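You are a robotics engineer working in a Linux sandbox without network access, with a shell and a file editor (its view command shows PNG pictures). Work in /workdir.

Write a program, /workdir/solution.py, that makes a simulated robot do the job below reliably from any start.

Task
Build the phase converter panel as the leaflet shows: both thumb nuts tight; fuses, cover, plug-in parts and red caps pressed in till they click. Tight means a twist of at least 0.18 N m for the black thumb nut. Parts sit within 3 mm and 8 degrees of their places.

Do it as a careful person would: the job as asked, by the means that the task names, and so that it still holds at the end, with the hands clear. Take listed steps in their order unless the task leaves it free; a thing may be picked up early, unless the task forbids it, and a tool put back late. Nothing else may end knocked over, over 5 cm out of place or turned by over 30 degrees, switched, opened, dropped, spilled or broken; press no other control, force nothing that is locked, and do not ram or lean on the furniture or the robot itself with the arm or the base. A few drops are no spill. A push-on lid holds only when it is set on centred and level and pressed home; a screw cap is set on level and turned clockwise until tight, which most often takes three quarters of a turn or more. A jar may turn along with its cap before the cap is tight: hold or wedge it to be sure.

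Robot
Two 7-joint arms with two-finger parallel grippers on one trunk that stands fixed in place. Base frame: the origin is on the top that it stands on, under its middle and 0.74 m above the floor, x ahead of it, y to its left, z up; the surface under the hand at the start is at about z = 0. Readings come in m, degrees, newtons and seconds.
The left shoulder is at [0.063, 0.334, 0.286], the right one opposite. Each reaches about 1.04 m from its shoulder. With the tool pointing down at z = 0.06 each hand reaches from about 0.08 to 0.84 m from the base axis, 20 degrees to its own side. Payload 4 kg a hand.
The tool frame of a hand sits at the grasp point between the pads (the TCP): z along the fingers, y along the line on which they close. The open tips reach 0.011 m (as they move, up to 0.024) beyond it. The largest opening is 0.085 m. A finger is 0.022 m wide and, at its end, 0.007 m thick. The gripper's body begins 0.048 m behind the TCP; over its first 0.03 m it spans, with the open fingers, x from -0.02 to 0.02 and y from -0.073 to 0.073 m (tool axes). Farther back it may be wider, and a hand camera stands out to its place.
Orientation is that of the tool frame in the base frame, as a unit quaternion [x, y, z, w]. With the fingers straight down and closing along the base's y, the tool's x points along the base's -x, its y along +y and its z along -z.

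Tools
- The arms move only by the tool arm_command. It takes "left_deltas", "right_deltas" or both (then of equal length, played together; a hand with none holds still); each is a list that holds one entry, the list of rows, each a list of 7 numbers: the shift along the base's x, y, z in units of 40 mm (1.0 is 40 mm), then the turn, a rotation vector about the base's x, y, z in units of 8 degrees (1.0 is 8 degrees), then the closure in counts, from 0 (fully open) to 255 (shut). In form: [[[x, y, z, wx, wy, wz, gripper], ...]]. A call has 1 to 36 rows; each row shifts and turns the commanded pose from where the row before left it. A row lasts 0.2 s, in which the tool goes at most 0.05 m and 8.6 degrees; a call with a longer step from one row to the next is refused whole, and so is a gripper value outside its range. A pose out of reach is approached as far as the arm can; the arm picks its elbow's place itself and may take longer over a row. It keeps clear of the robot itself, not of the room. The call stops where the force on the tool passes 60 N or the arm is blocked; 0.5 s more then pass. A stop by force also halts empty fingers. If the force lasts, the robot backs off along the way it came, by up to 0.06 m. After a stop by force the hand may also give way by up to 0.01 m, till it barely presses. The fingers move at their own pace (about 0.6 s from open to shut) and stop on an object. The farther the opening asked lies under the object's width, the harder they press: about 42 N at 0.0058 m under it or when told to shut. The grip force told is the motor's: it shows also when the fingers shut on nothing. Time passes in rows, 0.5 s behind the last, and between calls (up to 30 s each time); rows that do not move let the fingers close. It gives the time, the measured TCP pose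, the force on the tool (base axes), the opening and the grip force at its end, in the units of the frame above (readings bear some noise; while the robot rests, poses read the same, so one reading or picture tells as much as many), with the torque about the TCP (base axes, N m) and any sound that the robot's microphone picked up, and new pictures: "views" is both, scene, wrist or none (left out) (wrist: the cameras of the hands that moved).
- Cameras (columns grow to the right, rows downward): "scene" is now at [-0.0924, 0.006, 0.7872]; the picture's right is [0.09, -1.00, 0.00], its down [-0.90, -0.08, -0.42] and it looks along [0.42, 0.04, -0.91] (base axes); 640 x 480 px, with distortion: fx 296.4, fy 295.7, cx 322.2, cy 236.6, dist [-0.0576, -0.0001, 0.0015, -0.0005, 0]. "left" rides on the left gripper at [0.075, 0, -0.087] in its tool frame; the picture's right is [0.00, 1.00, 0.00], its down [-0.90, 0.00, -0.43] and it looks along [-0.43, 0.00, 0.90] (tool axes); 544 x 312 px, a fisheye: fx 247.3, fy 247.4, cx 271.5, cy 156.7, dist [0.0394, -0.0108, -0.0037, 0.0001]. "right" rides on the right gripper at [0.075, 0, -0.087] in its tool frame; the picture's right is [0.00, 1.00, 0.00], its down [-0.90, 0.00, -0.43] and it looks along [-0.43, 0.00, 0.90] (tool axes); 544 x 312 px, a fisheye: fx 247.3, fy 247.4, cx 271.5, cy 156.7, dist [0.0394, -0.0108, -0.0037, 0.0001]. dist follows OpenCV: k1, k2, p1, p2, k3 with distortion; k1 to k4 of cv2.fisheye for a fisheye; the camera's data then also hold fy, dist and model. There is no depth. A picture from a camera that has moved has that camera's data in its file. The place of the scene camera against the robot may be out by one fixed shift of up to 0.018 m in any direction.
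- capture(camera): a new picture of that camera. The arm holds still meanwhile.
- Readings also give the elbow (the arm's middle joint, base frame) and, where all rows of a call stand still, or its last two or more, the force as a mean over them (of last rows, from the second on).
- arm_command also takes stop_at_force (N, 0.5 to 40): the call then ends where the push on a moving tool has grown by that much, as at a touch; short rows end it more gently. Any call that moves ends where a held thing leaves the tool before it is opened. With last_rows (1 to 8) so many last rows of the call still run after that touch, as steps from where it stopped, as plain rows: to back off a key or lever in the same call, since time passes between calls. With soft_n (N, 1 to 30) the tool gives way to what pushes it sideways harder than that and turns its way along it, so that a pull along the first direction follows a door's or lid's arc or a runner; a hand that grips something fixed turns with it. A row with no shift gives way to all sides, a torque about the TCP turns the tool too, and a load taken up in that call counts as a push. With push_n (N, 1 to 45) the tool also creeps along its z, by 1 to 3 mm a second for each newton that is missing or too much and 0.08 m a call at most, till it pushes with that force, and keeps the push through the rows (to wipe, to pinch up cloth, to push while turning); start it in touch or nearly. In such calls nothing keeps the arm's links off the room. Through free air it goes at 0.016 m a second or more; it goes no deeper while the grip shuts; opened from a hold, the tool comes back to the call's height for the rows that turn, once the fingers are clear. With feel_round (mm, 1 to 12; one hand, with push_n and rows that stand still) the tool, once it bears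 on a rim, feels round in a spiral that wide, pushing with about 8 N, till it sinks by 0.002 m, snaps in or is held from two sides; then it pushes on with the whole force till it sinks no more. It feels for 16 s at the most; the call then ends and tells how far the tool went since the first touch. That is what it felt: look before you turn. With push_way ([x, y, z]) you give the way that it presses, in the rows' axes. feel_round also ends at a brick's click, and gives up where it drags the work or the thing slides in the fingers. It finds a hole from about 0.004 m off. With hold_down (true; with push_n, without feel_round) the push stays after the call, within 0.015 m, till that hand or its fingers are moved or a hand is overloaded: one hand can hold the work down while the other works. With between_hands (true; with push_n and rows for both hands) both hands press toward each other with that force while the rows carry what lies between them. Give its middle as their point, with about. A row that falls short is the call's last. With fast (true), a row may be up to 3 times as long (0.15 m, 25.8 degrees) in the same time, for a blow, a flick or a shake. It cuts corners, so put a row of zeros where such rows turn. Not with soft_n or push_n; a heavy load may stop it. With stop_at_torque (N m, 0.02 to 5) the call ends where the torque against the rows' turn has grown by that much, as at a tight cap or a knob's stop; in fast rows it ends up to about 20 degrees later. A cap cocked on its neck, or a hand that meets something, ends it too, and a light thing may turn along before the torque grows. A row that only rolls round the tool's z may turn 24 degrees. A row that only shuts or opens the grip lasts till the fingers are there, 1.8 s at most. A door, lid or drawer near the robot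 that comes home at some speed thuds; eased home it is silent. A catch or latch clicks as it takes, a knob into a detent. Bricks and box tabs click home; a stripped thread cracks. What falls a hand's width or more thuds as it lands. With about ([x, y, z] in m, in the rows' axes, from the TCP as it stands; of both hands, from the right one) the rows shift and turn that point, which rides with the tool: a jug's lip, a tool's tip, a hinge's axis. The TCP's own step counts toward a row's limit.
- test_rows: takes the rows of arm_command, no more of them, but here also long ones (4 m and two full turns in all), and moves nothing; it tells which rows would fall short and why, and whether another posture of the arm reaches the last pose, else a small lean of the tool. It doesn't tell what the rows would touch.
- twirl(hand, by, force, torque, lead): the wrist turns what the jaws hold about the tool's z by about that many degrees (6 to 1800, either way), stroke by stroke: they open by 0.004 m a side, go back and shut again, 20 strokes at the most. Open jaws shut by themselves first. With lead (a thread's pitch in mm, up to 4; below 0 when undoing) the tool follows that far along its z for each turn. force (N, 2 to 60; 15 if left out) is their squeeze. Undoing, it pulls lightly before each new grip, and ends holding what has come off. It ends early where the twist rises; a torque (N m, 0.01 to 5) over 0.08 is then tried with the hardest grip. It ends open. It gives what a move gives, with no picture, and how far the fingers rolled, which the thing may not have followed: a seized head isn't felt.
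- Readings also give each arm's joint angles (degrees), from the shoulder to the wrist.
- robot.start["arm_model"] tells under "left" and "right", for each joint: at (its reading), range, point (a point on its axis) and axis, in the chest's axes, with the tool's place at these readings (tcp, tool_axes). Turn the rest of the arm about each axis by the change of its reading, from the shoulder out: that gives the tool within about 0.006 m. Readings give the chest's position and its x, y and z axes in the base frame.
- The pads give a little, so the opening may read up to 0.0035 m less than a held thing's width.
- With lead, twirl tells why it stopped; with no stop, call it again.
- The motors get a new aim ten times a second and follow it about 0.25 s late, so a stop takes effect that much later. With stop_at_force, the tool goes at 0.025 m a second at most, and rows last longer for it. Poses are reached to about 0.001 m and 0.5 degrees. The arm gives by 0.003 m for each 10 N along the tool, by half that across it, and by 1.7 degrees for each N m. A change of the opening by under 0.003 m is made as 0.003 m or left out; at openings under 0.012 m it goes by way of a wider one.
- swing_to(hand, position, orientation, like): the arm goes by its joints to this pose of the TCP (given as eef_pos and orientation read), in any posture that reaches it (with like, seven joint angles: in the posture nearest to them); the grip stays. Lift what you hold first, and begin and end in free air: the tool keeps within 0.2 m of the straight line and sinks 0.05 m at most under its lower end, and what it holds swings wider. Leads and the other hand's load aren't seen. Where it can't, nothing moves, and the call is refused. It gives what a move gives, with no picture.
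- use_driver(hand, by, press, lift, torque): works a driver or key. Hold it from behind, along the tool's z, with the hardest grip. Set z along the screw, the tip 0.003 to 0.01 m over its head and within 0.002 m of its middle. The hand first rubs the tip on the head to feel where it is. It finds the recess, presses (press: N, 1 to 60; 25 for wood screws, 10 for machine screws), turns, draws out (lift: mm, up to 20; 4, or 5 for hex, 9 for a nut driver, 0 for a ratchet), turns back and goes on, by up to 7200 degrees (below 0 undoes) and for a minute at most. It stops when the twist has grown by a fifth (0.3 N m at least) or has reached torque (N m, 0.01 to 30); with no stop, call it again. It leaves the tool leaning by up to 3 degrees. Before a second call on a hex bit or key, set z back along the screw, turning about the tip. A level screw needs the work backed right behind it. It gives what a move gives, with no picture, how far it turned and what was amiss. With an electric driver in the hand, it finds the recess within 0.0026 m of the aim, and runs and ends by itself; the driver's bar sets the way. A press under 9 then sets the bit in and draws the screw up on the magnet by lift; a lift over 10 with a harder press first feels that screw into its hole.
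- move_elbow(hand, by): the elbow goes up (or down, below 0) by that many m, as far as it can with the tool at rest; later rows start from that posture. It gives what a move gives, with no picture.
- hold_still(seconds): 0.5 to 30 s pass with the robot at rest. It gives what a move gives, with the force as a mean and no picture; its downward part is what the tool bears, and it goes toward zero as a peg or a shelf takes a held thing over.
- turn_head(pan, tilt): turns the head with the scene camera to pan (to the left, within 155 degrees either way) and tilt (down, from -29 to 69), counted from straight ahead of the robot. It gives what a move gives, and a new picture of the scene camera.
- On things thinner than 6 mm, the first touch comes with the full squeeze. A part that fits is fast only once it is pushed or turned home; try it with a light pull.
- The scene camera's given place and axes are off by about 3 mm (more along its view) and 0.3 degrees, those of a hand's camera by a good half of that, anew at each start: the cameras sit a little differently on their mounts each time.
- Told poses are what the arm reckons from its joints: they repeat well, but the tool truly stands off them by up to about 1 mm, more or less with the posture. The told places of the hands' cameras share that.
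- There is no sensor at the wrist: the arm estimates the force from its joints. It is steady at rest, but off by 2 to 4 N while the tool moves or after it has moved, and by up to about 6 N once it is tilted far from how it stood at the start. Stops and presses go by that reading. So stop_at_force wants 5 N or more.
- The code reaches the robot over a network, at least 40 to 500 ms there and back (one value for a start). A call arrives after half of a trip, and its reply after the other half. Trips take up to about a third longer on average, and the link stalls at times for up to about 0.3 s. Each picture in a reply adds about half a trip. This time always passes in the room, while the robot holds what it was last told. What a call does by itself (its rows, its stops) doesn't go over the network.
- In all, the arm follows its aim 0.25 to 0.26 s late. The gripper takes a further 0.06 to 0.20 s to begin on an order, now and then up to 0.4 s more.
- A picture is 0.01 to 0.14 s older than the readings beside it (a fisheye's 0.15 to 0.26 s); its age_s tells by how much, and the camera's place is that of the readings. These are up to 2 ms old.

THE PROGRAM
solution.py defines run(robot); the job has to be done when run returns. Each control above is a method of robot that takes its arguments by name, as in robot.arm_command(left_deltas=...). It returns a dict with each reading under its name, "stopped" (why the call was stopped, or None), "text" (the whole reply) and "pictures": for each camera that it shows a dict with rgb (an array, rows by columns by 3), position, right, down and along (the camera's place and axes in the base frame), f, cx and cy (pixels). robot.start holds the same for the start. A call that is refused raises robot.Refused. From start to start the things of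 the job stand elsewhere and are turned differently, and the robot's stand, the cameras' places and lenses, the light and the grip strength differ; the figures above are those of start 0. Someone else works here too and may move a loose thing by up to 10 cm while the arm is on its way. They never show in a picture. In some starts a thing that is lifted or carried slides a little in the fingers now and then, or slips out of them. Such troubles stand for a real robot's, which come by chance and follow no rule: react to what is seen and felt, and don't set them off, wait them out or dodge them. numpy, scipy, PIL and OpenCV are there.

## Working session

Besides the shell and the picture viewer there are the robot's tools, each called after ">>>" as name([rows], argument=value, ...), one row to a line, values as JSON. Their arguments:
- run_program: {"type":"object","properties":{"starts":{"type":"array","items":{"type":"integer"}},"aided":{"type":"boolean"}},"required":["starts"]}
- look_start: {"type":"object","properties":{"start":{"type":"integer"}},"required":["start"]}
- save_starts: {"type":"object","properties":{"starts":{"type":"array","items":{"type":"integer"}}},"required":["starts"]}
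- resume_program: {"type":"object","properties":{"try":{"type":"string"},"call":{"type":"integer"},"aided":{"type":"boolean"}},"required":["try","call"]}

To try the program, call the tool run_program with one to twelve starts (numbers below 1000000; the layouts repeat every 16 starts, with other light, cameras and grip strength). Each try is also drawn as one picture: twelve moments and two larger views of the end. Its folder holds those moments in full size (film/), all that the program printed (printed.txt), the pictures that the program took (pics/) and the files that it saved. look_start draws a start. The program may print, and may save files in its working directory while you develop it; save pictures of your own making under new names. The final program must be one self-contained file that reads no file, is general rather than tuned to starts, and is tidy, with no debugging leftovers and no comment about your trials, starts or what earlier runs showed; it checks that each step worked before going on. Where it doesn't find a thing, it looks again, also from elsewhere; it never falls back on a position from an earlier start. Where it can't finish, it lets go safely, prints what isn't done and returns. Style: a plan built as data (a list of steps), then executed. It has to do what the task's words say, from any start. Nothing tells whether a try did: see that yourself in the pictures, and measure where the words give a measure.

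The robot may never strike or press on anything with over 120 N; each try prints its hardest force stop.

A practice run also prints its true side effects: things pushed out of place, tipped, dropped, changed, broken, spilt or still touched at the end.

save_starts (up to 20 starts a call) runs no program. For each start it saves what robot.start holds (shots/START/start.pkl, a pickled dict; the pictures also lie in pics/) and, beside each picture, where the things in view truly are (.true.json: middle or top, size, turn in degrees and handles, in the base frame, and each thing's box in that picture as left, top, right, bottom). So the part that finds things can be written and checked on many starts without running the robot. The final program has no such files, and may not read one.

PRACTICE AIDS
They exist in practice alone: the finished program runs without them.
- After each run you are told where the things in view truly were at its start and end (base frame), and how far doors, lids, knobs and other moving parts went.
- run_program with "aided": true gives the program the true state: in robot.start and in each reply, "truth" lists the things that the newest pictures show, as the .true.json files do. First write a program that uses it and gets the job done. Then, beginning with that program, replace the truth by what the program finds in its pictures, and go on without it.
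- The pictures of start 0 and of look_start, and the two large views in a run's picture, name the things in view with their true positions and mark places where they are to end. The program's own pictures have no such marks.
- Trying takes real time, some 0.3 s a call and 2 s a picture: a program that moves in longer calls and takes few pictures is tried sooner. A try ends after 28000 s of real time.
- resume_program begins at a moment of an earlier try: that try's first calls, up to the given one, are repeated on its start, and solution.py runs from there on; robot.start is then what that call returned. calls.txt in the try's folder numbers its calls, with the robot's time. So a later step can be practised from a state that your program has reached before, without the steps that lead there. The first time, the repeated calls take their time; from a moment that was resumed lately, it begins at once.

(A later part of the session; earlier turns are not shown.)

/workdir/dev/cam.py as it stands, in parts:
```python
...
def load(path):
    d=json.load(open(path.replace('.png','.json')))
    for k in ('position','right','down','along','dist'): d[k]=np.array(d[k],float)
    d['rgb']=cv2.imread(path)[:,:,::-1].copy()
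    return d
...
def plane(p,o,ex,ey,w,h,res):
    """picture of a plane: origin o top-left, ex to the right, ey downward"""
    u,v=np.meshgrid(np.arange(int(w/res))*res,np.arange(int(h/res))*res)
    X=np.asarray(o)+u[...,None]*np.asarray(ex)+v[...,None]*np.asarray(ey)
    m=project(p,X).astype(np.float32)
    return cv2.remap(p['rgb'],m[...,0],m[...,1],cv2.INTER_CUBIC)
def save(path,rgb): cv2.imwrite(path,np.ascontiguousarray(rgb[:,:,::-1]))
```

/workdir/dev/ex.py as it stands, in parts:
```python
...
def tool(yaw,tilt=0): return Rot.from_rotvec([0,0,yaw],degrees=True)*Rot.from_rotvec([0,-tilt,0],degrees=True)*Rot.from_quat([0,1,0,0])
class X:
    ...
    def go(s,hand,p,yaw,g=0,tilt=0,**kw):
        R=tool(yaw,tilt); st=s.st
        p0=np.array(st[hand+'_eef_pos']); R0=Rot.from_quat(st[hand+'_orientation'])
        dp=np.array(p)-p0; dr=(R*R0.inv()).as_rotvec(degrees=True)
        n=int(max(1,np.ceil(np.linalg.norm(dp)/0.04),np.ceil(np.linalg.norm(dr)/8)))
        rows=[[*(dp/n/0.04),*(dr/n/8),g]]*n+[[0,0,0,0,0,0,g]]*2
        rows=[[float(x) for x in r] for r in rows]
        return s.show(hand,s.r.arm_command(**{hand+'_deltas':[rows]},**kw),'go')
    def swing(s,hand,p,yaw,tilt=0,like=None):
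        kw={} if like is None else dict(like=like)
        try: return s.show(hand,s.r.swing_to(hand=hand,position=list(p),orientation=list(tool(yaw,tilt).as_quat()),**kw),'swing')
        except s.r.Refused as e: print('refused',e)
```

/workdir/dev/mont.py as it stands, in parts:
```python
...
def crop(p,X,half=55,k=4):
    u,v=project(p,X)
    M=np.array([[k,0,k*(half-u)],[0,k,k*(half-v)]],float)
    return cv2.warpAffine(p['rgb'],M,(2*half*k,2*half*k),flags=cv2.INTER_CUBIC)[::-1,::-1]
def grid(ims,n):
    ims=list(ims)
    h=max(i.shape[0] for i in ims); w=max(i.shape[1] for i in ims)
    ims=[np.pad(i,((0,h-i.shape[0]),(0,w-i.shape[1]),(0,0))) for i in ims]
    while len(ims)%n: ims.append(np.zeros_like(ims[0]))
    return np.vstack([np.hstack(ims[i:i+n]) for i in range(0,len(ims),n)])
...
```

View /workdir/pics/a.png

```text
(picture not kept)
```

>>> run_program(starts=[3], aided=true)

```text
start 3: the program ran to its end; ended at 64 s after 40 calls; force stops 0; side effects: none; picture: runs/006_start3/film.png
truly, at the start (base frame, m): panel chassis middle [0.298, 0.017, 0.056], turned -91.0 degrees; run capacitor middle [0.102, 0.187, 0.044], turned 75.0 degrees; start capacitor middle [0.488, 0.156, 0.044], turned 160.0 degrees; run capacitor middle [0.489, 0.288, 0.044], turned -146.0 degrees; brown clamp strap middle [0.292, 0.355, 0.016], turned -80.0 degrees; red terminal cap middle [0.441, 0.005, 0.009], turned 12.0 degrees; red terminal cap middle [0.147, 0.112, 0.009], turned -31.0 degrees; red terminal cap middle [0.449, 0.455, 0.009], turned -180.0 degrees; black thumb nut middle [0.507, -0.342, 0.008], turned -116.0 degrees; black thumb nut middle [0.506, -0.001, 0.008], turned -115.0 degrees; white contactor middle [0.376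, -0.197, 0.022], turned -63.0 degrees; blue start relay middle [0.174, -0.237, 0.017], turned 95.0 degrees; green terminal block middle [0.423, -0.314, 0.01], turned -119.0 degrees; cartridge fuse middle [0.481, -0.104, 0.007], turned 124.0 degrees; cartridge fuse middle [0.559, -0.251, 0.007], turned 166.0 degrees; cartridge fuse middle [0.357, -0.314, 0.007], turned -6.0 degrees
truly, at the end (base frame, m): panel chassis middle [0.298, 0.017, 0.056], turned -91.0 degrees; run capacitor middle [0.102, 0.187, 0.044], turned 75.0 degrees; start capacitor middle [0.488, 0.156, 0.044], turned 160.0 degrees; run capacitor middle [0.489, 0.288, 0.044], turned -146.0 degrees; brown clamp strap middle [0.292, 0.355, 0.016], turned -80.0 degrees; red terminal cap middle [0.441, 0.005, 0.009], turned 12.0 degrees; red terminal cap middle [0.147, 0.112, 0.009], turned -31.0 degrees; red terminal cap middle [0.449, 0.455, 0.009], turned -180.0 degrees; black thumb nut middle [0.507, -0.342, 0.008], turned -116.0 degrees; black thumb nut middle [0.506, -0.001, 0.008], turned -115.0 degrees; white contactor middle [0.376, -0.197, 0.022], turned -63.0 degrees; blue start relay middle [0.174, -0.237, 0.017], turned 95.0 degrees; green terminal block middle [0.423, -0.314, 0.01], turned -119.0 degrees; cartridge fuse middle [0.481, -0.104, 0.007], turned 124.0 degrees; cartridge fuse middle [0.559, -0.251, 0.007], turned 166.0 degrees; cartridge fuse middle [0.357, -0.314, 0.007], turned -6.0 degrees
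 ] 9.9 [-0.3, 0.0, -0.6]
[0.3 0.  0. ] 1 0 err [0.1 0.4 0.6] [ 0.1  -0.06 -0.  ] 10.8 [-0.9, -0.1, -0.7]
[0. 1. 0.] 1 0 err [0.1 0.2 0.4] [ 0.1  -0.06 -0.  ] 11.8 [-0.7, -0.5, -0.9]
[0. 1. 0.] 1 0 err [0.2 0.2 0.3] [ 0.1  -0.06 -0.  ] 12.7 [-0.3, -1.1, -0.6]
[0. 1. 0.] 1 0 err [0.2 0.3 0.2] [ 0.1  -0.06 -0.  ] 13.6 [-0.5, -1.1, -0.4]
[0. 1. 0.] 1 0 err [0.4 0.1 0.3] [ 0.1  -0.06 -0.  ] 14.5 [-0.4, -1.3, -0.2]
[ 0.  0. -2.] 1 0 err [0.4 0.4 0.1] [ 0.06  0.1  -0.  ] 15.4 [-0.8, -0.6, 0.9]
[ 0.  0. -2.] 1 0 err [-0.4  0.3  0. ] [ 0.06  0.1  -0.  ] 16.3 [-0.3, -0.3, 1.0]
[ 0.  0. -2.] 1 0 err [-0.4  0.1  0.1] [ 0.06  0.1  -0.  ] 17.2 [0.2, -0.5, 0.9]
[ 0.  0. -2.] 1 0 err [-0.4  0.5  0. ] [ 0.06  0.1  -0.  ] 18.1 [-0.3, -0.6, 0.8]
[0. 0. 0.] 1 10 err [-0.3  0.3  0.1] [ 0.1  -0.06 -0.  ] 21.0 [-0.5, -0.6, 1.0]
[ 0.  0. 30.] 1 0 err [-0.4  0.1  0.8] [ 0.04 -0.16 -0.  ] 22.0 [0.0, 0.5, -0.5]
[0. 0. 0.] 1 0 err [-0.7  0.3  0.4] [ 0.1  -0.06 -0.  ] 22.9 [-0.1, 0.6, -0.8]
[  0.   0. -30.] 6 0 err [-0.1  0.4  0.1] [ 0.06  0.1  -0.  ] 24.8 [0.0, 0.7, 1.7]
[0. 0. 0.] 1 0 err [-0.   0.2  0.3] [ 0.1  -0.06 -0.  ] 25.7 [-0.1, 0.7, 1.6]
[ 0.  0. 30.] 1 0 err [-0.7  0.5  0.6] [ 0.2  -0.11 -0.  ] 26.6 [-0.1, 0.2, -0.3]
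[0. 0. 0.] 1 0 err [-0.8  0.4  0.3] [ 0.1  -0.06 -0.  ] 27.5 [-0.1, 0.0, -0.5]
[  0.   0. -30.] 6 0 err [-0.2  0.  -0.3] [ 0.06  0.1  -0.  ] 29.4 [0.3, -0.2, 2.5]
[0. 0. 0.] 1 0 err [-0.   0.   0.1] [ 0.1  -0.06 -0.  ] 30.3 [0.3, -0.1, 2.3]
[ 0.  0. 30.] 1 0 err [-0.   0.1  0.3] [ 0.2  -0.11 -0.  ] 31.2 [-0.5, 0.6, 0.2]
[0. 0. 0.] 1 0 err [-0.1  0.1 -0.1] [ 0.1  -0.06 -0.  ] 32.2 [-0.3, 0.7, 0.6]
[  0.   0. -30.] 6 0 err [ 0.1 -0.2 -0.1] [ 0.06  0.1  -0.  ] 34.1 [-0.3, -1.1, 1.3]
[0. 0. 0.] 1 0 err [ 0.1 -0.1  0.3] [ 0.1  -0.06 -0.  ] 35.0 [-0.3, -1.0, 1.3]
[ 0.  0. 30.] 1 5 err [-0.2  0.3 -0.2] [ 0.1  -0.06 -0.  ] 36.9 [-1.6, -0.2, 0.2]
[  0.   0. -30.] 30 0 err [-0.2  0.   0. ] [ 0.06  0.1  -0.  ] 43.6 [0.5, -0.3, 2.0]
[ 0.  0. 30.] 1 5 err [-0.5  0.2 -0.1] [ 0.1  -0.06 -0.  ] 45.5 [-1.2, 0.0, -0.5]
[  0.   0. -30.] 30 0 err [-0.1 -0.2 -0.5] [ 0.06  0.1  -0.  ] 52.2 [-1.5, 0.2, 1.8]
[ 0.  0. 30.] 2 5 err [ 0.1 -0.1 -0.2] [ 0.1  -0.06 -0.  ] 54.3 [0.2, -1.2, -1.0]
[  0.   0. -30.] 3 0 err [-0.2  0.4  0. ] [ 0.06  0.1  -0.  ] 56.2 [0.7, -1.0, 1.7]
[ 0.  0. 30.] 2 5 err [-0.3  0.1  0.1] [ 0.1  -0.06 -0.  ] 58.3 [0.6, -0.7, -1.1]
[  0.   0. -30.] 3 0 err [-0.5  0.1 -0.4] [ 0.06  0.1  -0.  ] 60.2 [-0.2, 0.7, 2.3]
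[0.4014, -0.246, 0.112] [ 0.4018 -0.246   0.112 ]
```

```bash
cd /workdir; head -26 runs/006_start3/printed.txt
```

```text
go right 2.6 None [0.3998, -0.2495, 0.1204] [0.5, 0.866, 0.001, 0.0] [-25.1, 32.4, -53.4, 119.0, 36.3, 46.4, 69.7] 0.0851 [-0.2, 0.0, -0.5] 0.1
[0. 0. 0.] 1 0 err [-0.1  0.4  0.4] [ 0.1  -0.06 -0.  ] 3.5 [-0.2, -0.1, -0.6]
[0. 0. 0.] 1 0 err [-0.1  0.4  0.4] [ 0.1  -0.06 -0.  ] 4.4 [-0.2, -0.2, -0.8]
[0. 0. 0.] 1 0 err [-0.1  0.4  0.4] [ 0.1  -0.06 -0.  ] 5.4 [-0.1, 0.0, -0.8]
[0.3 0.  0. ] 1 0 err [-0.4  0.4  0.4] [ 0.1  -0.06 -0.  ] 6.3 [-0.2, -0.2, -0.6]
[0.3 0.  0. ] 1 0 err [0.4 0.2 0.7] [ 0.1  -0.06 -0.  ] 7.2 [-0.4, -0.1, -0.6]
[0.3 0.  0. ] 1 0 err [0.1 0.3 0.7] [ 0.1  -0.06 -0.  ] 8.1 [-0.3, 0.0, -0.6]
[0.3 0.  0. ] 1 0 err [-0.2  0.3  0.7] [ 0.1  -0.06 -0.  ] 9.0 [-0.4, -0.1, -0.6]
[0.3 0.  0. ] 1 0 err [-0.5  0.3  0.7] [ 0.1  -0.06 -0.  ] 9.9 [-0.3, 0.0, -0.6]
[0.3 0.  0. ] 1 0 err [0.1 0.4 0.6] [ 0.1  -0.06 -0.  ] 10.8 [-0.9, -0.1, -0.7]
[0. 1. 0.] 1 0 err [0.1 0.2 0.4] [ 0.1  -0.06 -0.  ] 11.8 [-0.7, -0.5, -0.9]
[0. 1. 0.] 1 0 err [0.2 0.2 0.3] [ 0.1  -0.06 -0.  ] 12.7 [-0.3, -1.1, -0.6]
[0. 1. 0.] 1 0 err [0.2 0.3 0.2] [ 0.1  -0.06 -0.  ] 13.6 [-0.5, -1.1, -0.4]
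[0. 1. 0.] 1 0 err [0.4 0.1 0.3] [ 0.1  -0.06 -0.  ] 14.5 [-0.4, -1.3, -0.2]
[ 0.  0. -2.] 1 0 err [0.4 0.4 0.1] [ 0.06  0.1  -0.  ] 15.4 [-0.8, -0.6, 0.9]
[ 0.  0. -2.] 1 0 err [-0.4  0.3  0. ] [ 0.06  0.1  -0.  ] 16.3 [-0.3, -0.3, 1.0]
[ 0.  0. -2.] 1 0 err [-0.4  0.1  0.1] [ 0.06  0.1  -0.  ] 17.2 [0.2, -0.5, 0.9]
[ 0.  0. -2.] 1 0 err [-0.4  0.5  0. ] [ 0.06  0.1  -0.  ] 18.1 [-0.3, -0.6, 0.8]
[0. 0. 0.] 1 10 err [-0.3  0.3  0.1] [ 0.1  -0.06 -0.  ] 21.0 [-0.5, -0.6, 1.0]
[ 0.  0. 30.] 1 0 err [-0.4  0.1  0.8] [ 0.04 -0.16 -0.  ] 22.0 [0.0, 0.5, -0.5]
[0. 0. 0.] 1 0 err [-0.7  0.3  0.4] [ 0.1  -0.06 -0.  ] 22.9 [-0.1, 0.6, -0.8]
[  0.   0. -30.] 6 0 err [-0.1  0.4  0.1] [ 0.06  0.1  -0.  ] 24.8 [0.0, 0.7, 1.7]
[0. 0. 0.] 1 0 err [-0.   0.2  0.3] [ 0.1  -0.06 -0.  ] 25.7 [-0.1, 0.7, 1.6]
[ 0.  0. 30.] 1 0 err [-0.7  0.5  0.6] [ 0.2  -0.11 -0.  ] 26.6 [-0.1, 0.2, -0.3]
[0. 0. 0.] 1 0 err [-0.8  0.4  0.3] [ 0.1  -0.06 -0.  ] 27.5 [-0.1, 0.0, -0.5]
[  0.   0. -30.] 6 0 err [-0.2  0.  -0.3] [ 0.06  0.1  -0.  ] 29.4 [0.3, -0.2, 2.5]
```

```bash
cd /workdir
cd dev; python3 -c "
from mont import *
for s in range(16):
    o=[]
    for c in ('left','right','scene'):
        g=load(f'../shots/{s}/pics/000_{c}.png')['rgb'].astype(np.float32).mean(2)
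        b1=cv2.GaussianBlur(g,(0,0),0.7); b2=cv2.GaussianBlur(g,(0,0),2)
        m=lambda b: np.percentile(np.hypot(*np.gradient(b)),99)
        o.append('%s sharp %.2f noise %.2f mean %d'%(c,m(b1)/m(b2),np.median(abs(g-b1)),np.median(g)))
    print(s,' | '.join(o))
"
```

```text
0 left sharp 1.90 noise 0.49 mean 102 | right sharp 1.73 noise 0.55 mean 104 | scene sharp 2.00 noise 0.86 mean 92
1 left sharp 2.02 noise 1.08 mean 148 | right sharp 1.67 noise 0.39 mean 116 | scene sharp 2.05 noise 0.53 mean 116
2 left sharp 1.66 noise 0.43 mean 104 | right sharp 1.94 noise 0.73 mean 125 | scene sharp 1.93 noise 0.99 mean 105
3 left sharp 1.88 noise 0.46 mean 126 | right sharp 1.66 noise 0.64 mean 112 | scene sharp 2.02 noise 0.48 mean 120
4 left sharp 1.80 noise 0.43 mean 137 | right sharp 1.75 noise 0.47 mean 141 | scene sharp 1.94 noise 0.45 mean 117
5 left sharp 1.59 noise 0.53 mean 85 | right sharp 1.85 noise 0.81 mean 105 | scene sharp 2.25 noise 0.58 mean 89
6 left sharp 1.91 noise 1.09 mean 97 | right sharp 1.82 noise 0.54 mean 126 | scene sharp 2.09 noise 0.51 mean 95
7 left sharp 1.66 noise 0.90 mean 90 | right sharp 1.97 noise 0.57 mean 104 | scene sharp 1.90 noise 0.48 mean 86
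8 left sharp 1.90 noise 0.68 mean 109 | right sharp 1.70 noise 0.72 mean 88 | scene sharp 2.11 noise 0.85 mean 98
9 left sharp 1.84 noise 0.40 mean 96 | right sharp 1.72 noise 0.72 mean 114 | scene sharp 2.00 noise 0.49 mean 90
10 left sharp 1.88 noise 0.39 mean 111 | right sharp 1.92 noise 0.50 mean 113 | scene sharp 2.24 noise 0.83 mean 121
11 left sharp 1.99 noise 0.52 mean 97 | right sharp 1.72 noise 0.56 mean 107 | scene sharp 1.96 noise 0.49 mean 126
12 left sharp 1.78 noise 0.63 mean 127 | right sharp 1.88 noise 1.00 mean 128 | scene sharp 2.00 noise 0.86 mean 131
13 left sharp 2.09 noise 0.91 mean 117 | right sharp 2.11 noise 0.71 mean 97 | scene sharp 2.13 noise 0.65 mean 102
14 left sharp 2.04 noise 0.57 mean 119 | right sharp 2.01 noise 0.54 mean 112 | scene sharp 2.02 noise 0.64 mean 89
15 left sharp 1.81 noise 0.68 mean 97 | right sharp 1.78 noise 0.50 mean 116 | scene sharp 2.02 noise 0.71 mean 107
```

```bash
cd /workdir; cat >> dev/ex.py <<'E'
SIGN={'left':np.array([-1,1,1,1,1,1,1]),'right':np.array([1,1,-1,1,-1,1,-1])}
def natural(hand,p,R):
    S=np.array([0.06,0.33 if hand=='left' else -0.33,0.2858]); R=R.as_matrix(); W=np.array(p)-0.3095*R[:,2]
    d=np.linalg.norm(W-S); n=(W-S)/d; up=np.array([0,0,1.])-n*n[2]; up/=np.linalg.norm(up)
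    a=(0.4208**2-0.3144**2+d*d)/(2*d); E=S+a*n+np.sqrt(max(0,0.4208**2-a*a))*up
    t1=np.arctan2(n[1],n[0]); e=np.array([np.cos(t1),np.sin(t1),0])
    t2=np.arctan2((E-S)@e,(E-S)[2]); t4=np.arctan2((W-E)@e,(W-E)[2])%(2*np.pi)-t2
    L=Rot.from_euler('ZY',[t1,t2+t4]).as_matrix().T@R@np.diag([-1,-1,1])
    t5,t6,t7=Rot.from_matrix(L).as_euler('ZYZ')
    if abs(t5)>np.pi/2: t5,t6,t7=t5+np.pi,-t6,t7+np.pi
    q=np.degrees([t1,t2,0,t4,t5,t6,t7])*SIGN[hand]
    return [float(v) for v in np.clip((q+180)%360-180,-170,170)]
def orbit(x,hand,c,z,n=5,safe=0.2,tilt=0,back=0.0):
    """n views all round"""
    sh=0.33 if hand=='left' else -0.33
    az=np.degrees(np.arctan2(c[1]-sh,c[0]-0.06))
    ys=az-180+np.linspace(-150,150,n)
    q7=x.st[hand+'_joint angles'][6]
    if abs(natural(hand,[c[0],c[1],safe],tool(ys[0]))[6]-q7)>abs(natural(hand,[c[0],c[1],safe],tool(ys[-1]))[6]-q7): ys=ys[::-1]
    p=[c[0],c[1],max(safe,0.24)]
    x.swing(hand,p,ys[0],0,natural(hand,p,tool(ys[0])))
    for y in ys:
        d=-back*np.array([np.cos(np.radians(y)),np.sin(np.radians(y))])
        x.go(hand,[c[0],c[1],safe],y); x.go(hand,[c[0]+d[0],c[1]+d[1],z],y,0,tilt,views='wrist'); x.go(hand,[c[0],c[1],safe],y)
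    x.go(hand,p,y)
E
cat dev/ex.py - > solution.py <<'E'
def run(robot):
    x=X(robot); T=x.T
    x.go('right',[0.35,-0.35,0.3],0)
    c=T['panel chassis'][0]['centre']
    orbit(x,'left',[c[0]+0.02,c[1]],0.16,5)
    for dy in (0.09,-0.08):
        orbit(x,'left',[c[0]-0.04,c[1]+dy],0.125,4,0.16)
    orbit(x,'left',[c[0]+0.045,c[1]],0.125,4,0.16)
    orbit(x,'left',[0.247,0.535],0.11,3,0.16)
    orbit(x,'left',[0.412,0.534],0.045,3,0.16)
    orbit(x,'left',[0.366,0.42],0.115,3,0.16)
    orbit(x,'left',[0.455,0.383],0.115,3,0.16)
    x.go('left',[0.3,0.55,0.3],x.st and 150) if 0 else None
    orbit(x,'right',[0.569,-0.187],0.075,4,0.16)
    orbit(x,'right',[0.363,-0.143],0.05,4,0.16)
    orbit(x,'right',[0.456,0.016],0.045,3,0.16)
    orbit(x,'right',[0.262,-0.231],0.045,4,0.12)
    print('\n'*40+'.'*1500)
E
```

```text
(no output)
```

>>> run_program(starts=[13], aided=true)

```text
start 13: the program ran to its end; ended at 342 s after 157 calls; force stops 0; side effects: none; picture: runs/007_start13/film.png
truly, at the start (base frame, m): panel chassis middle [0.315, 0.2, 0.056], turned -90.0 degrees; run capacitor middle [0.455, 0.383, 0.044], turned -59.0 degrees; start capacitor middle [0.366, 0.42, 0.044], turned 155.0 degrees; run capacitor middle [0.458, 0.621, 0.044], turned -101.0 degrees; brown clamp strap middle [0.247, 0.535, 0.016], turned -80.0 degrees; red terminal cap middle [0.46, 0.231, 0.009], turned -105.0 degrees; red terminal cap middle [0.412, 0.534, 0.009], turned -51.0 degrees; red terminal cap middle [0.163, 0.319, 0.009], turned 92.0 degrees; black thumb nut middle [0.456, 0.016, 0.008], turned -126.0 degrees; black thumb nut middle [0.472, 0.173, 0.008], turned 44.0 degrees; white contactor middle [0.132, -0.049, 0.022], turned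 -125.0 degrees; blue start relay middle [0.569, -0.187, 0.017], turned -105.0 degrees; green terminal block middle [0.363, -0.143, 0.01], turned -80.0 degrees; cartridge fuse middle [0.157, 0.049, 0.007], turned 105.0 degrees; cartridge fuse middle [0.564, -0.079, 0.007], turned -54.0 degrees; cartridge fuse middle [0.262, -0.231, 0.007], turned 78.0 degrees
truly, at the end (base frame, m): panel chassis middle [0.315, 0.2, 0.056], turned -90.0 degrees; run capacitor middle [0.455, 0.383, 0.044], turned -59.0 degrees; start capacitor middle [0.366, 0.42, 0.044], turned 155.0 degrees; run capacitor middle [0.458, 0.621, 0.044], turned -101.0 degrees; brown clamp strap middle [0.247, 0.535, 0.016], turned -80.0 degrees; red terminal cap middle [0.46, 0.231, 0.009], turned -105.0 degrees; red terminal cap middle [0.353, 0.528, 0.009], turned -51.0 degrees; red terminal cap middle [0.163, 0.319, 0.009], turned 92.0 degrees; black thumb nut middle [0.456, 0.016, 0.008], turned -126.0 degrees; black thumb nut middle [0.472, 0.173, 0.008], turned 44.0 degrees; white contactor middle [0.132, -0.049, 0.022], turned -125.0 degrees; blue start relay middle [0.569, -0.187, 0.017], turned -105.0 degrees; green terminal block middle [0.363, -0.143, 0.01], turned -80.0 degrees; cartridge fuse middle [0.157, 0.049, 0.007], turned 105.0 degrees; cartridge fuse middle [0.564, -0.079, 0.007], turned -54.0 degrees; cartridge fuse middle [0.262, -0.231, 0.007], turned 78.0 degrees
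106.5, 139.1, 60.9, 80.5, -36.8] 0.0851 [0.1, 0.0, -0.9] 0.0
go right 332.3 None [0.2618, -0.2309, 0.0454] [0.787, 0.617, 0.0, 0.0] [-22.3, 72.1, -92.2, 144.9, 77.7, 76.6, -45.3] 0.0851 [-0.6, 0.1, -0.9] 0.1
go right 333.7 None [0.2618, -0.2312, 0.1199] [0.787, 0.617, 0.001, 0.0] [-28.1, 63.0, -105.8, 139.3, 60.8, 79.2, -35.9] 0.0851 [-0.7, 0.3, -1.8] 0.1
go right 337.3 None [0.262, -0.2311, 0.1195] [0.034, 0.999, 0.002, 0.0] [-20.2, 78.3, -118.4, 139.5, 60.7, 98.4, 51.6] 0.0851 [0.6, 0.3, 1.5] 0.0
go right 338.7 None [0.262, -0.2318, 0.0452] [0.034, 0.999, -0.001, -0.002] [-18.9, 87.1, -105.5, 144.9, 75.4, 96.4, 48.8] 0.0851 [-0.6, 1.4, -0.4] 0.0
go right 340.2 None [0.2619, -0.2309, 0.1197] [0.034, 0.999, 0.001, 0.004] [-20.8, 76.5, -117.1, 139.6, 60.9, 96.4, 52.4] 0.0851 [0.4, 0.8, -1.3] 0.1
go right 342.0 None [0.2615, -0.2308, 0.2404] [0.033, 0.999, -0.002, -0.001] [-26.6, 62.8, -129.1, 124.7, 44.6, 101.7, 63.4] 0.0851 [1.5, 2.3, -1.1] 0.2








































.........................................................................................................................................................................................................................................................................................................................................................................................................................................................................................................................................................................................................................................................................................................................................................................................................................................................................................................................................................................................................................................................................................................................................................................................................................................................................................................................................................................................................................................................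...................................................................................................
```

```bash
cd /workdir/dev; grep -v None ../runs/007_start13/printed.txt | grep -v '^$' | cut -c1-200 | head -5; python3 -c "
from mont import *
L=sorted(glob.glob('../runs/007_start13/pics/*left.png'))[1:]; R=sorted(glob.glob('../runs/007_start13/pics/*right.png'))[1:]
print(len(L),len(R))
ims=[crop(load(f),[0.569,-0.187,0.017],50,4) for f in R[:4]]+[crop(load(f),[0.456,0.016,0.008],40,5) for f in R[8:9]]+[crop(load(f),[0.262,-0.231,0.007],50,4) for f in R[11:13]]
ims+=[crop(load(f),[0.353,0.528,0.009],40,5) for f in L[20:21]]+[crop(load(f),[0.366,0.42,0.05],66,3) for f in L[23:25]]+[crop(load(f),[0.455,0.383,0.05],66,3) for f in L[26:28]]
save('../pics/a.png',grid(ims,4))
save('../pics/b.png',grid([cv2.resize(load(f)['rgb'][::-1,::-1],None,fx=1.6,fy=1.6,interpolation=cv2.INTER_CUBIC) for f in (L[13],L[14],L[9],L[18])],2))
"
```

```text
........................................................................................................................................................................................................
29 15
```

View /workdir/pics/a.png

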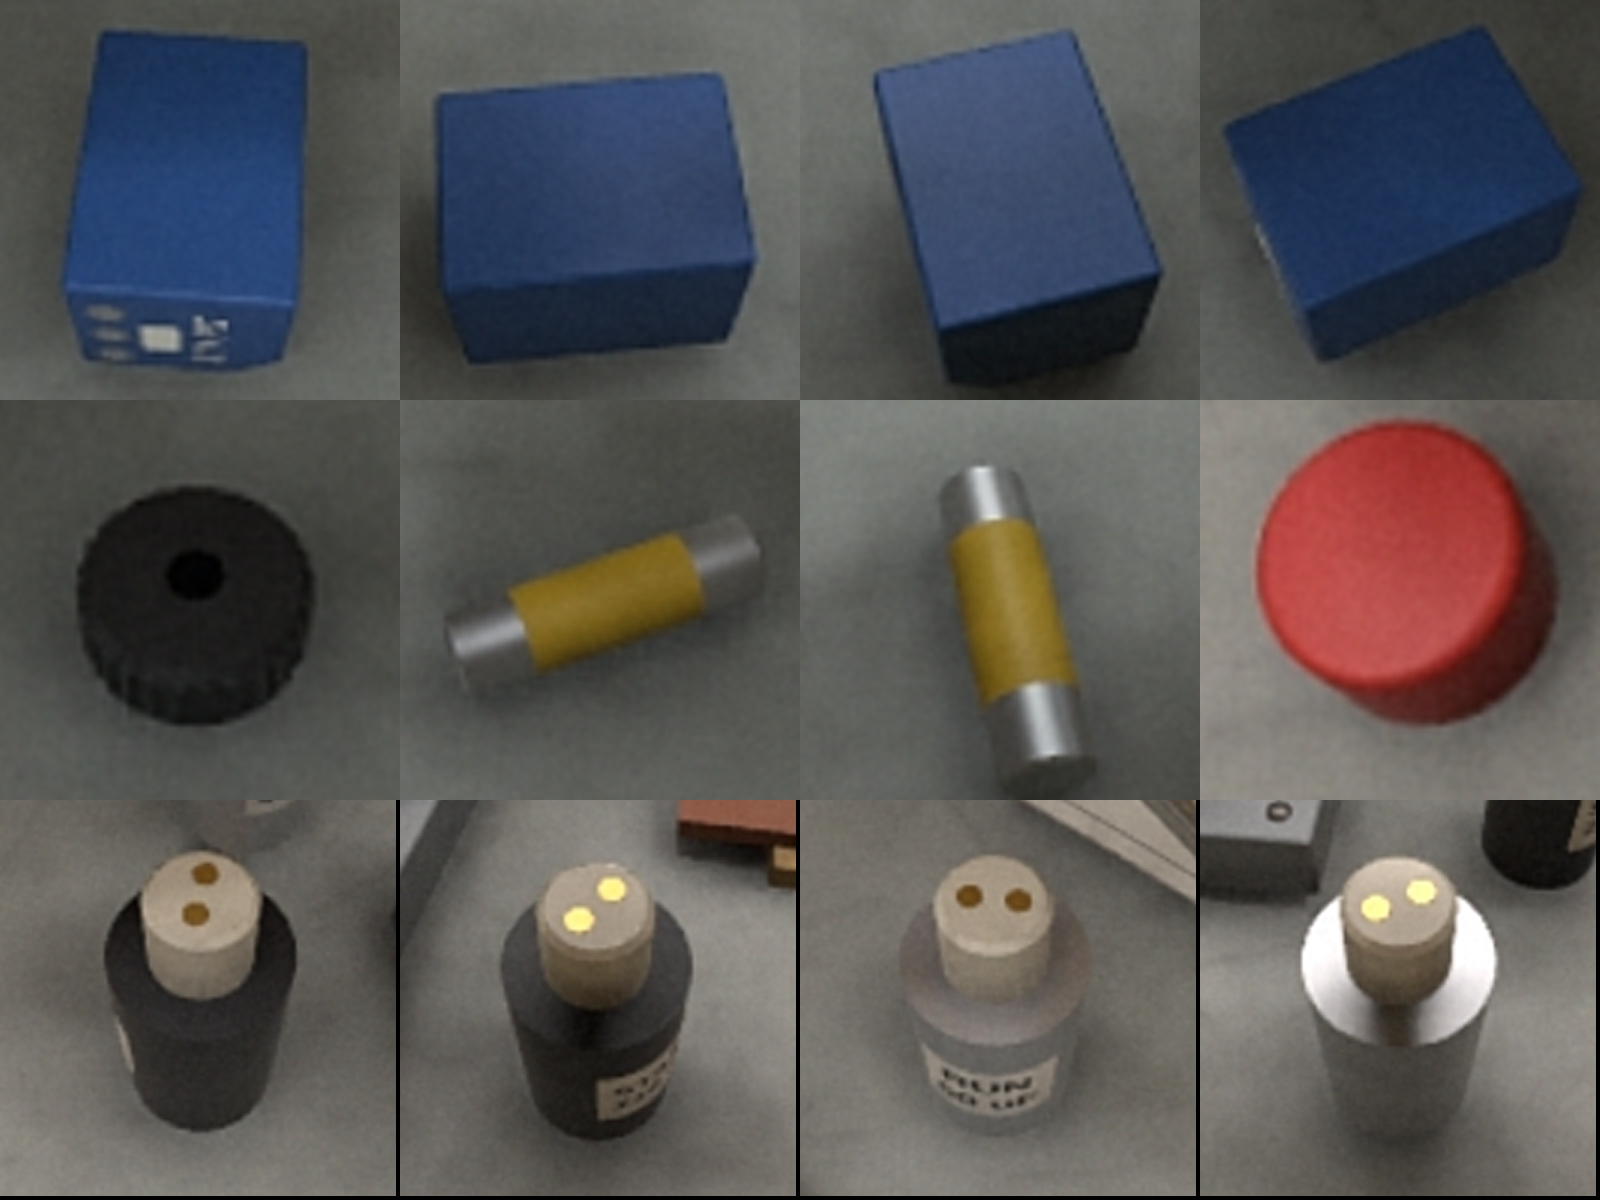

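View /workdir/pics/b.png

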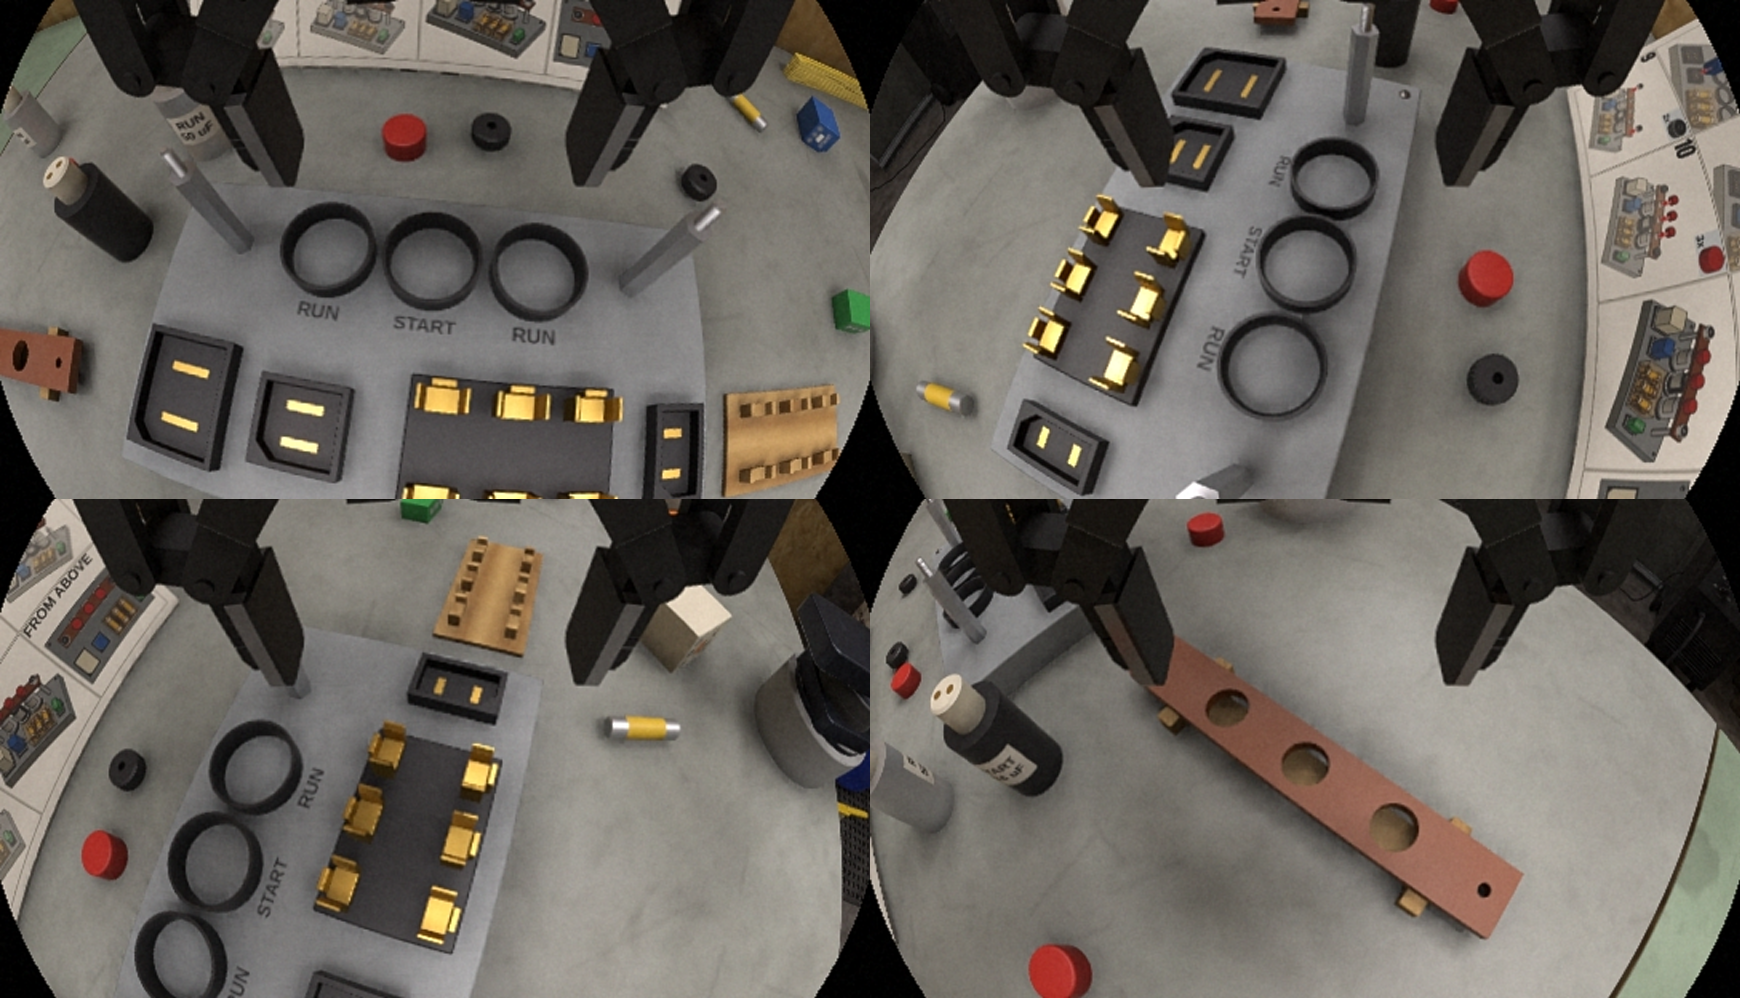

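```bash
cd /workdir/dev; cat > sweep.py <<'E'
from mont import *
L=[load(f) for f in sorted(glob.glob('../runs/007_start13/pics/*left.png'))[1:18]]
c=np.array([0.315,0.2,0]); ex=np.array([0,-1,0.]); ey=np.array([1,0,0.])
def stack(x0,y1,w,h,z,res):
    o=c+x0*ex+y1*ey+[0,0,z]; S=[]
    for p in L:
        q=dict(p); q['rgb']=p['rgb'].astype(np.float32)+1
        im=plane(q,o,ex,-ey,w,h,res); im[im.min(2)<0.5]=np.nan
        S.append(im)
    return np.array(S)
import warnings; warnings.simplefilter('ignore')
ims=[]
for z in (0.025,0.029,0.037):
    m=np.nanmedian(stack(-0.16,0.095,0.32,0.19,z,0.0002),0); ims.append(np.nan_to_num(m).clip(0,255).astype(np.uint8))
for name,(x,y,w,h) in dict(text=(-0.07,0.012,0.14,0.014),strip=(-0.125,-0.025,0.035,0.015),sock=(-0.07,-0.02,0.05,0.05),ring=(-0.03,0.07,0.06,0.06),clip=(0.0,-0.01,0.09,0.03),stud=(-0.115,0.055,0.03,0.03)).items():
    o=[]
    zs=np.arange(0.018,0.05,0.002) if name!='stud' else np.arange(0.09,0.118,0.002)
    for z in zs:
        g=np.nanmean(stack(x,y,w,h,z,0.0005),0).mean(2); o.append(np.nanmean(np.hypot(*np.gradient(g))**2))
    print(name,zs[np.argmax(o)].round(3),np.round(o,0))
im=ims[1]; im=(255*(im/255.)**0.7).astype(np.uint8); ov=im.copy()
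for i in range(33):
    cv2.line(ov,(i*50,0),(i*50,999),(0,255,255),1); 
    for I in (im,ov): cv2.putText(I,str(-160+10*i),(i*50+1,12),0,0.4,(255,255,0),1)
for i in range(19):
    cv2.line(ov,(0,25+i*50),(1600,25+i*50),(0,255,255),1); 
    for I in (im,ov): cv2.putText(I,str(90-10*i),(1,23+i*50),0,0.4,(255,255,0),1)
save('../pics/a.png',cv2.addWeighted(im,0.8,ov,0.2,0))
E
python3 sweep.py
```

```text
text 0.032 [2. 2. 2. 2. 2. 2. 2. 3. 3. 2. 2. 2. 2. 2. 2. 3.]
strip 0.034 [ 6.  7.  7.  8.  8. 12. 21. 40. 62. 59. 30. 14.  8.  6.  6.  6.]
sock 0.034 [ 9. 10. 10. 11. 14. 18. 27. 42. 63. 62. 40. 31. 27. 19. 14. 12.]
ring 0.032 [ 3.  3.  4.  4.  5.  6. 12. 20. 18. 15. 13. 12. 10.  9.  7.  6.]
clip 0.044 [11. 10. 11. 12. 12. 13. 14. 16. 17. 19. 21. 26. 35. 49. 43. 33.]
stud 0.1 [ 6.  6.  7.  9. 14. 16. 14. 12. 10. 11. 11. 10. 13. 11.]
```

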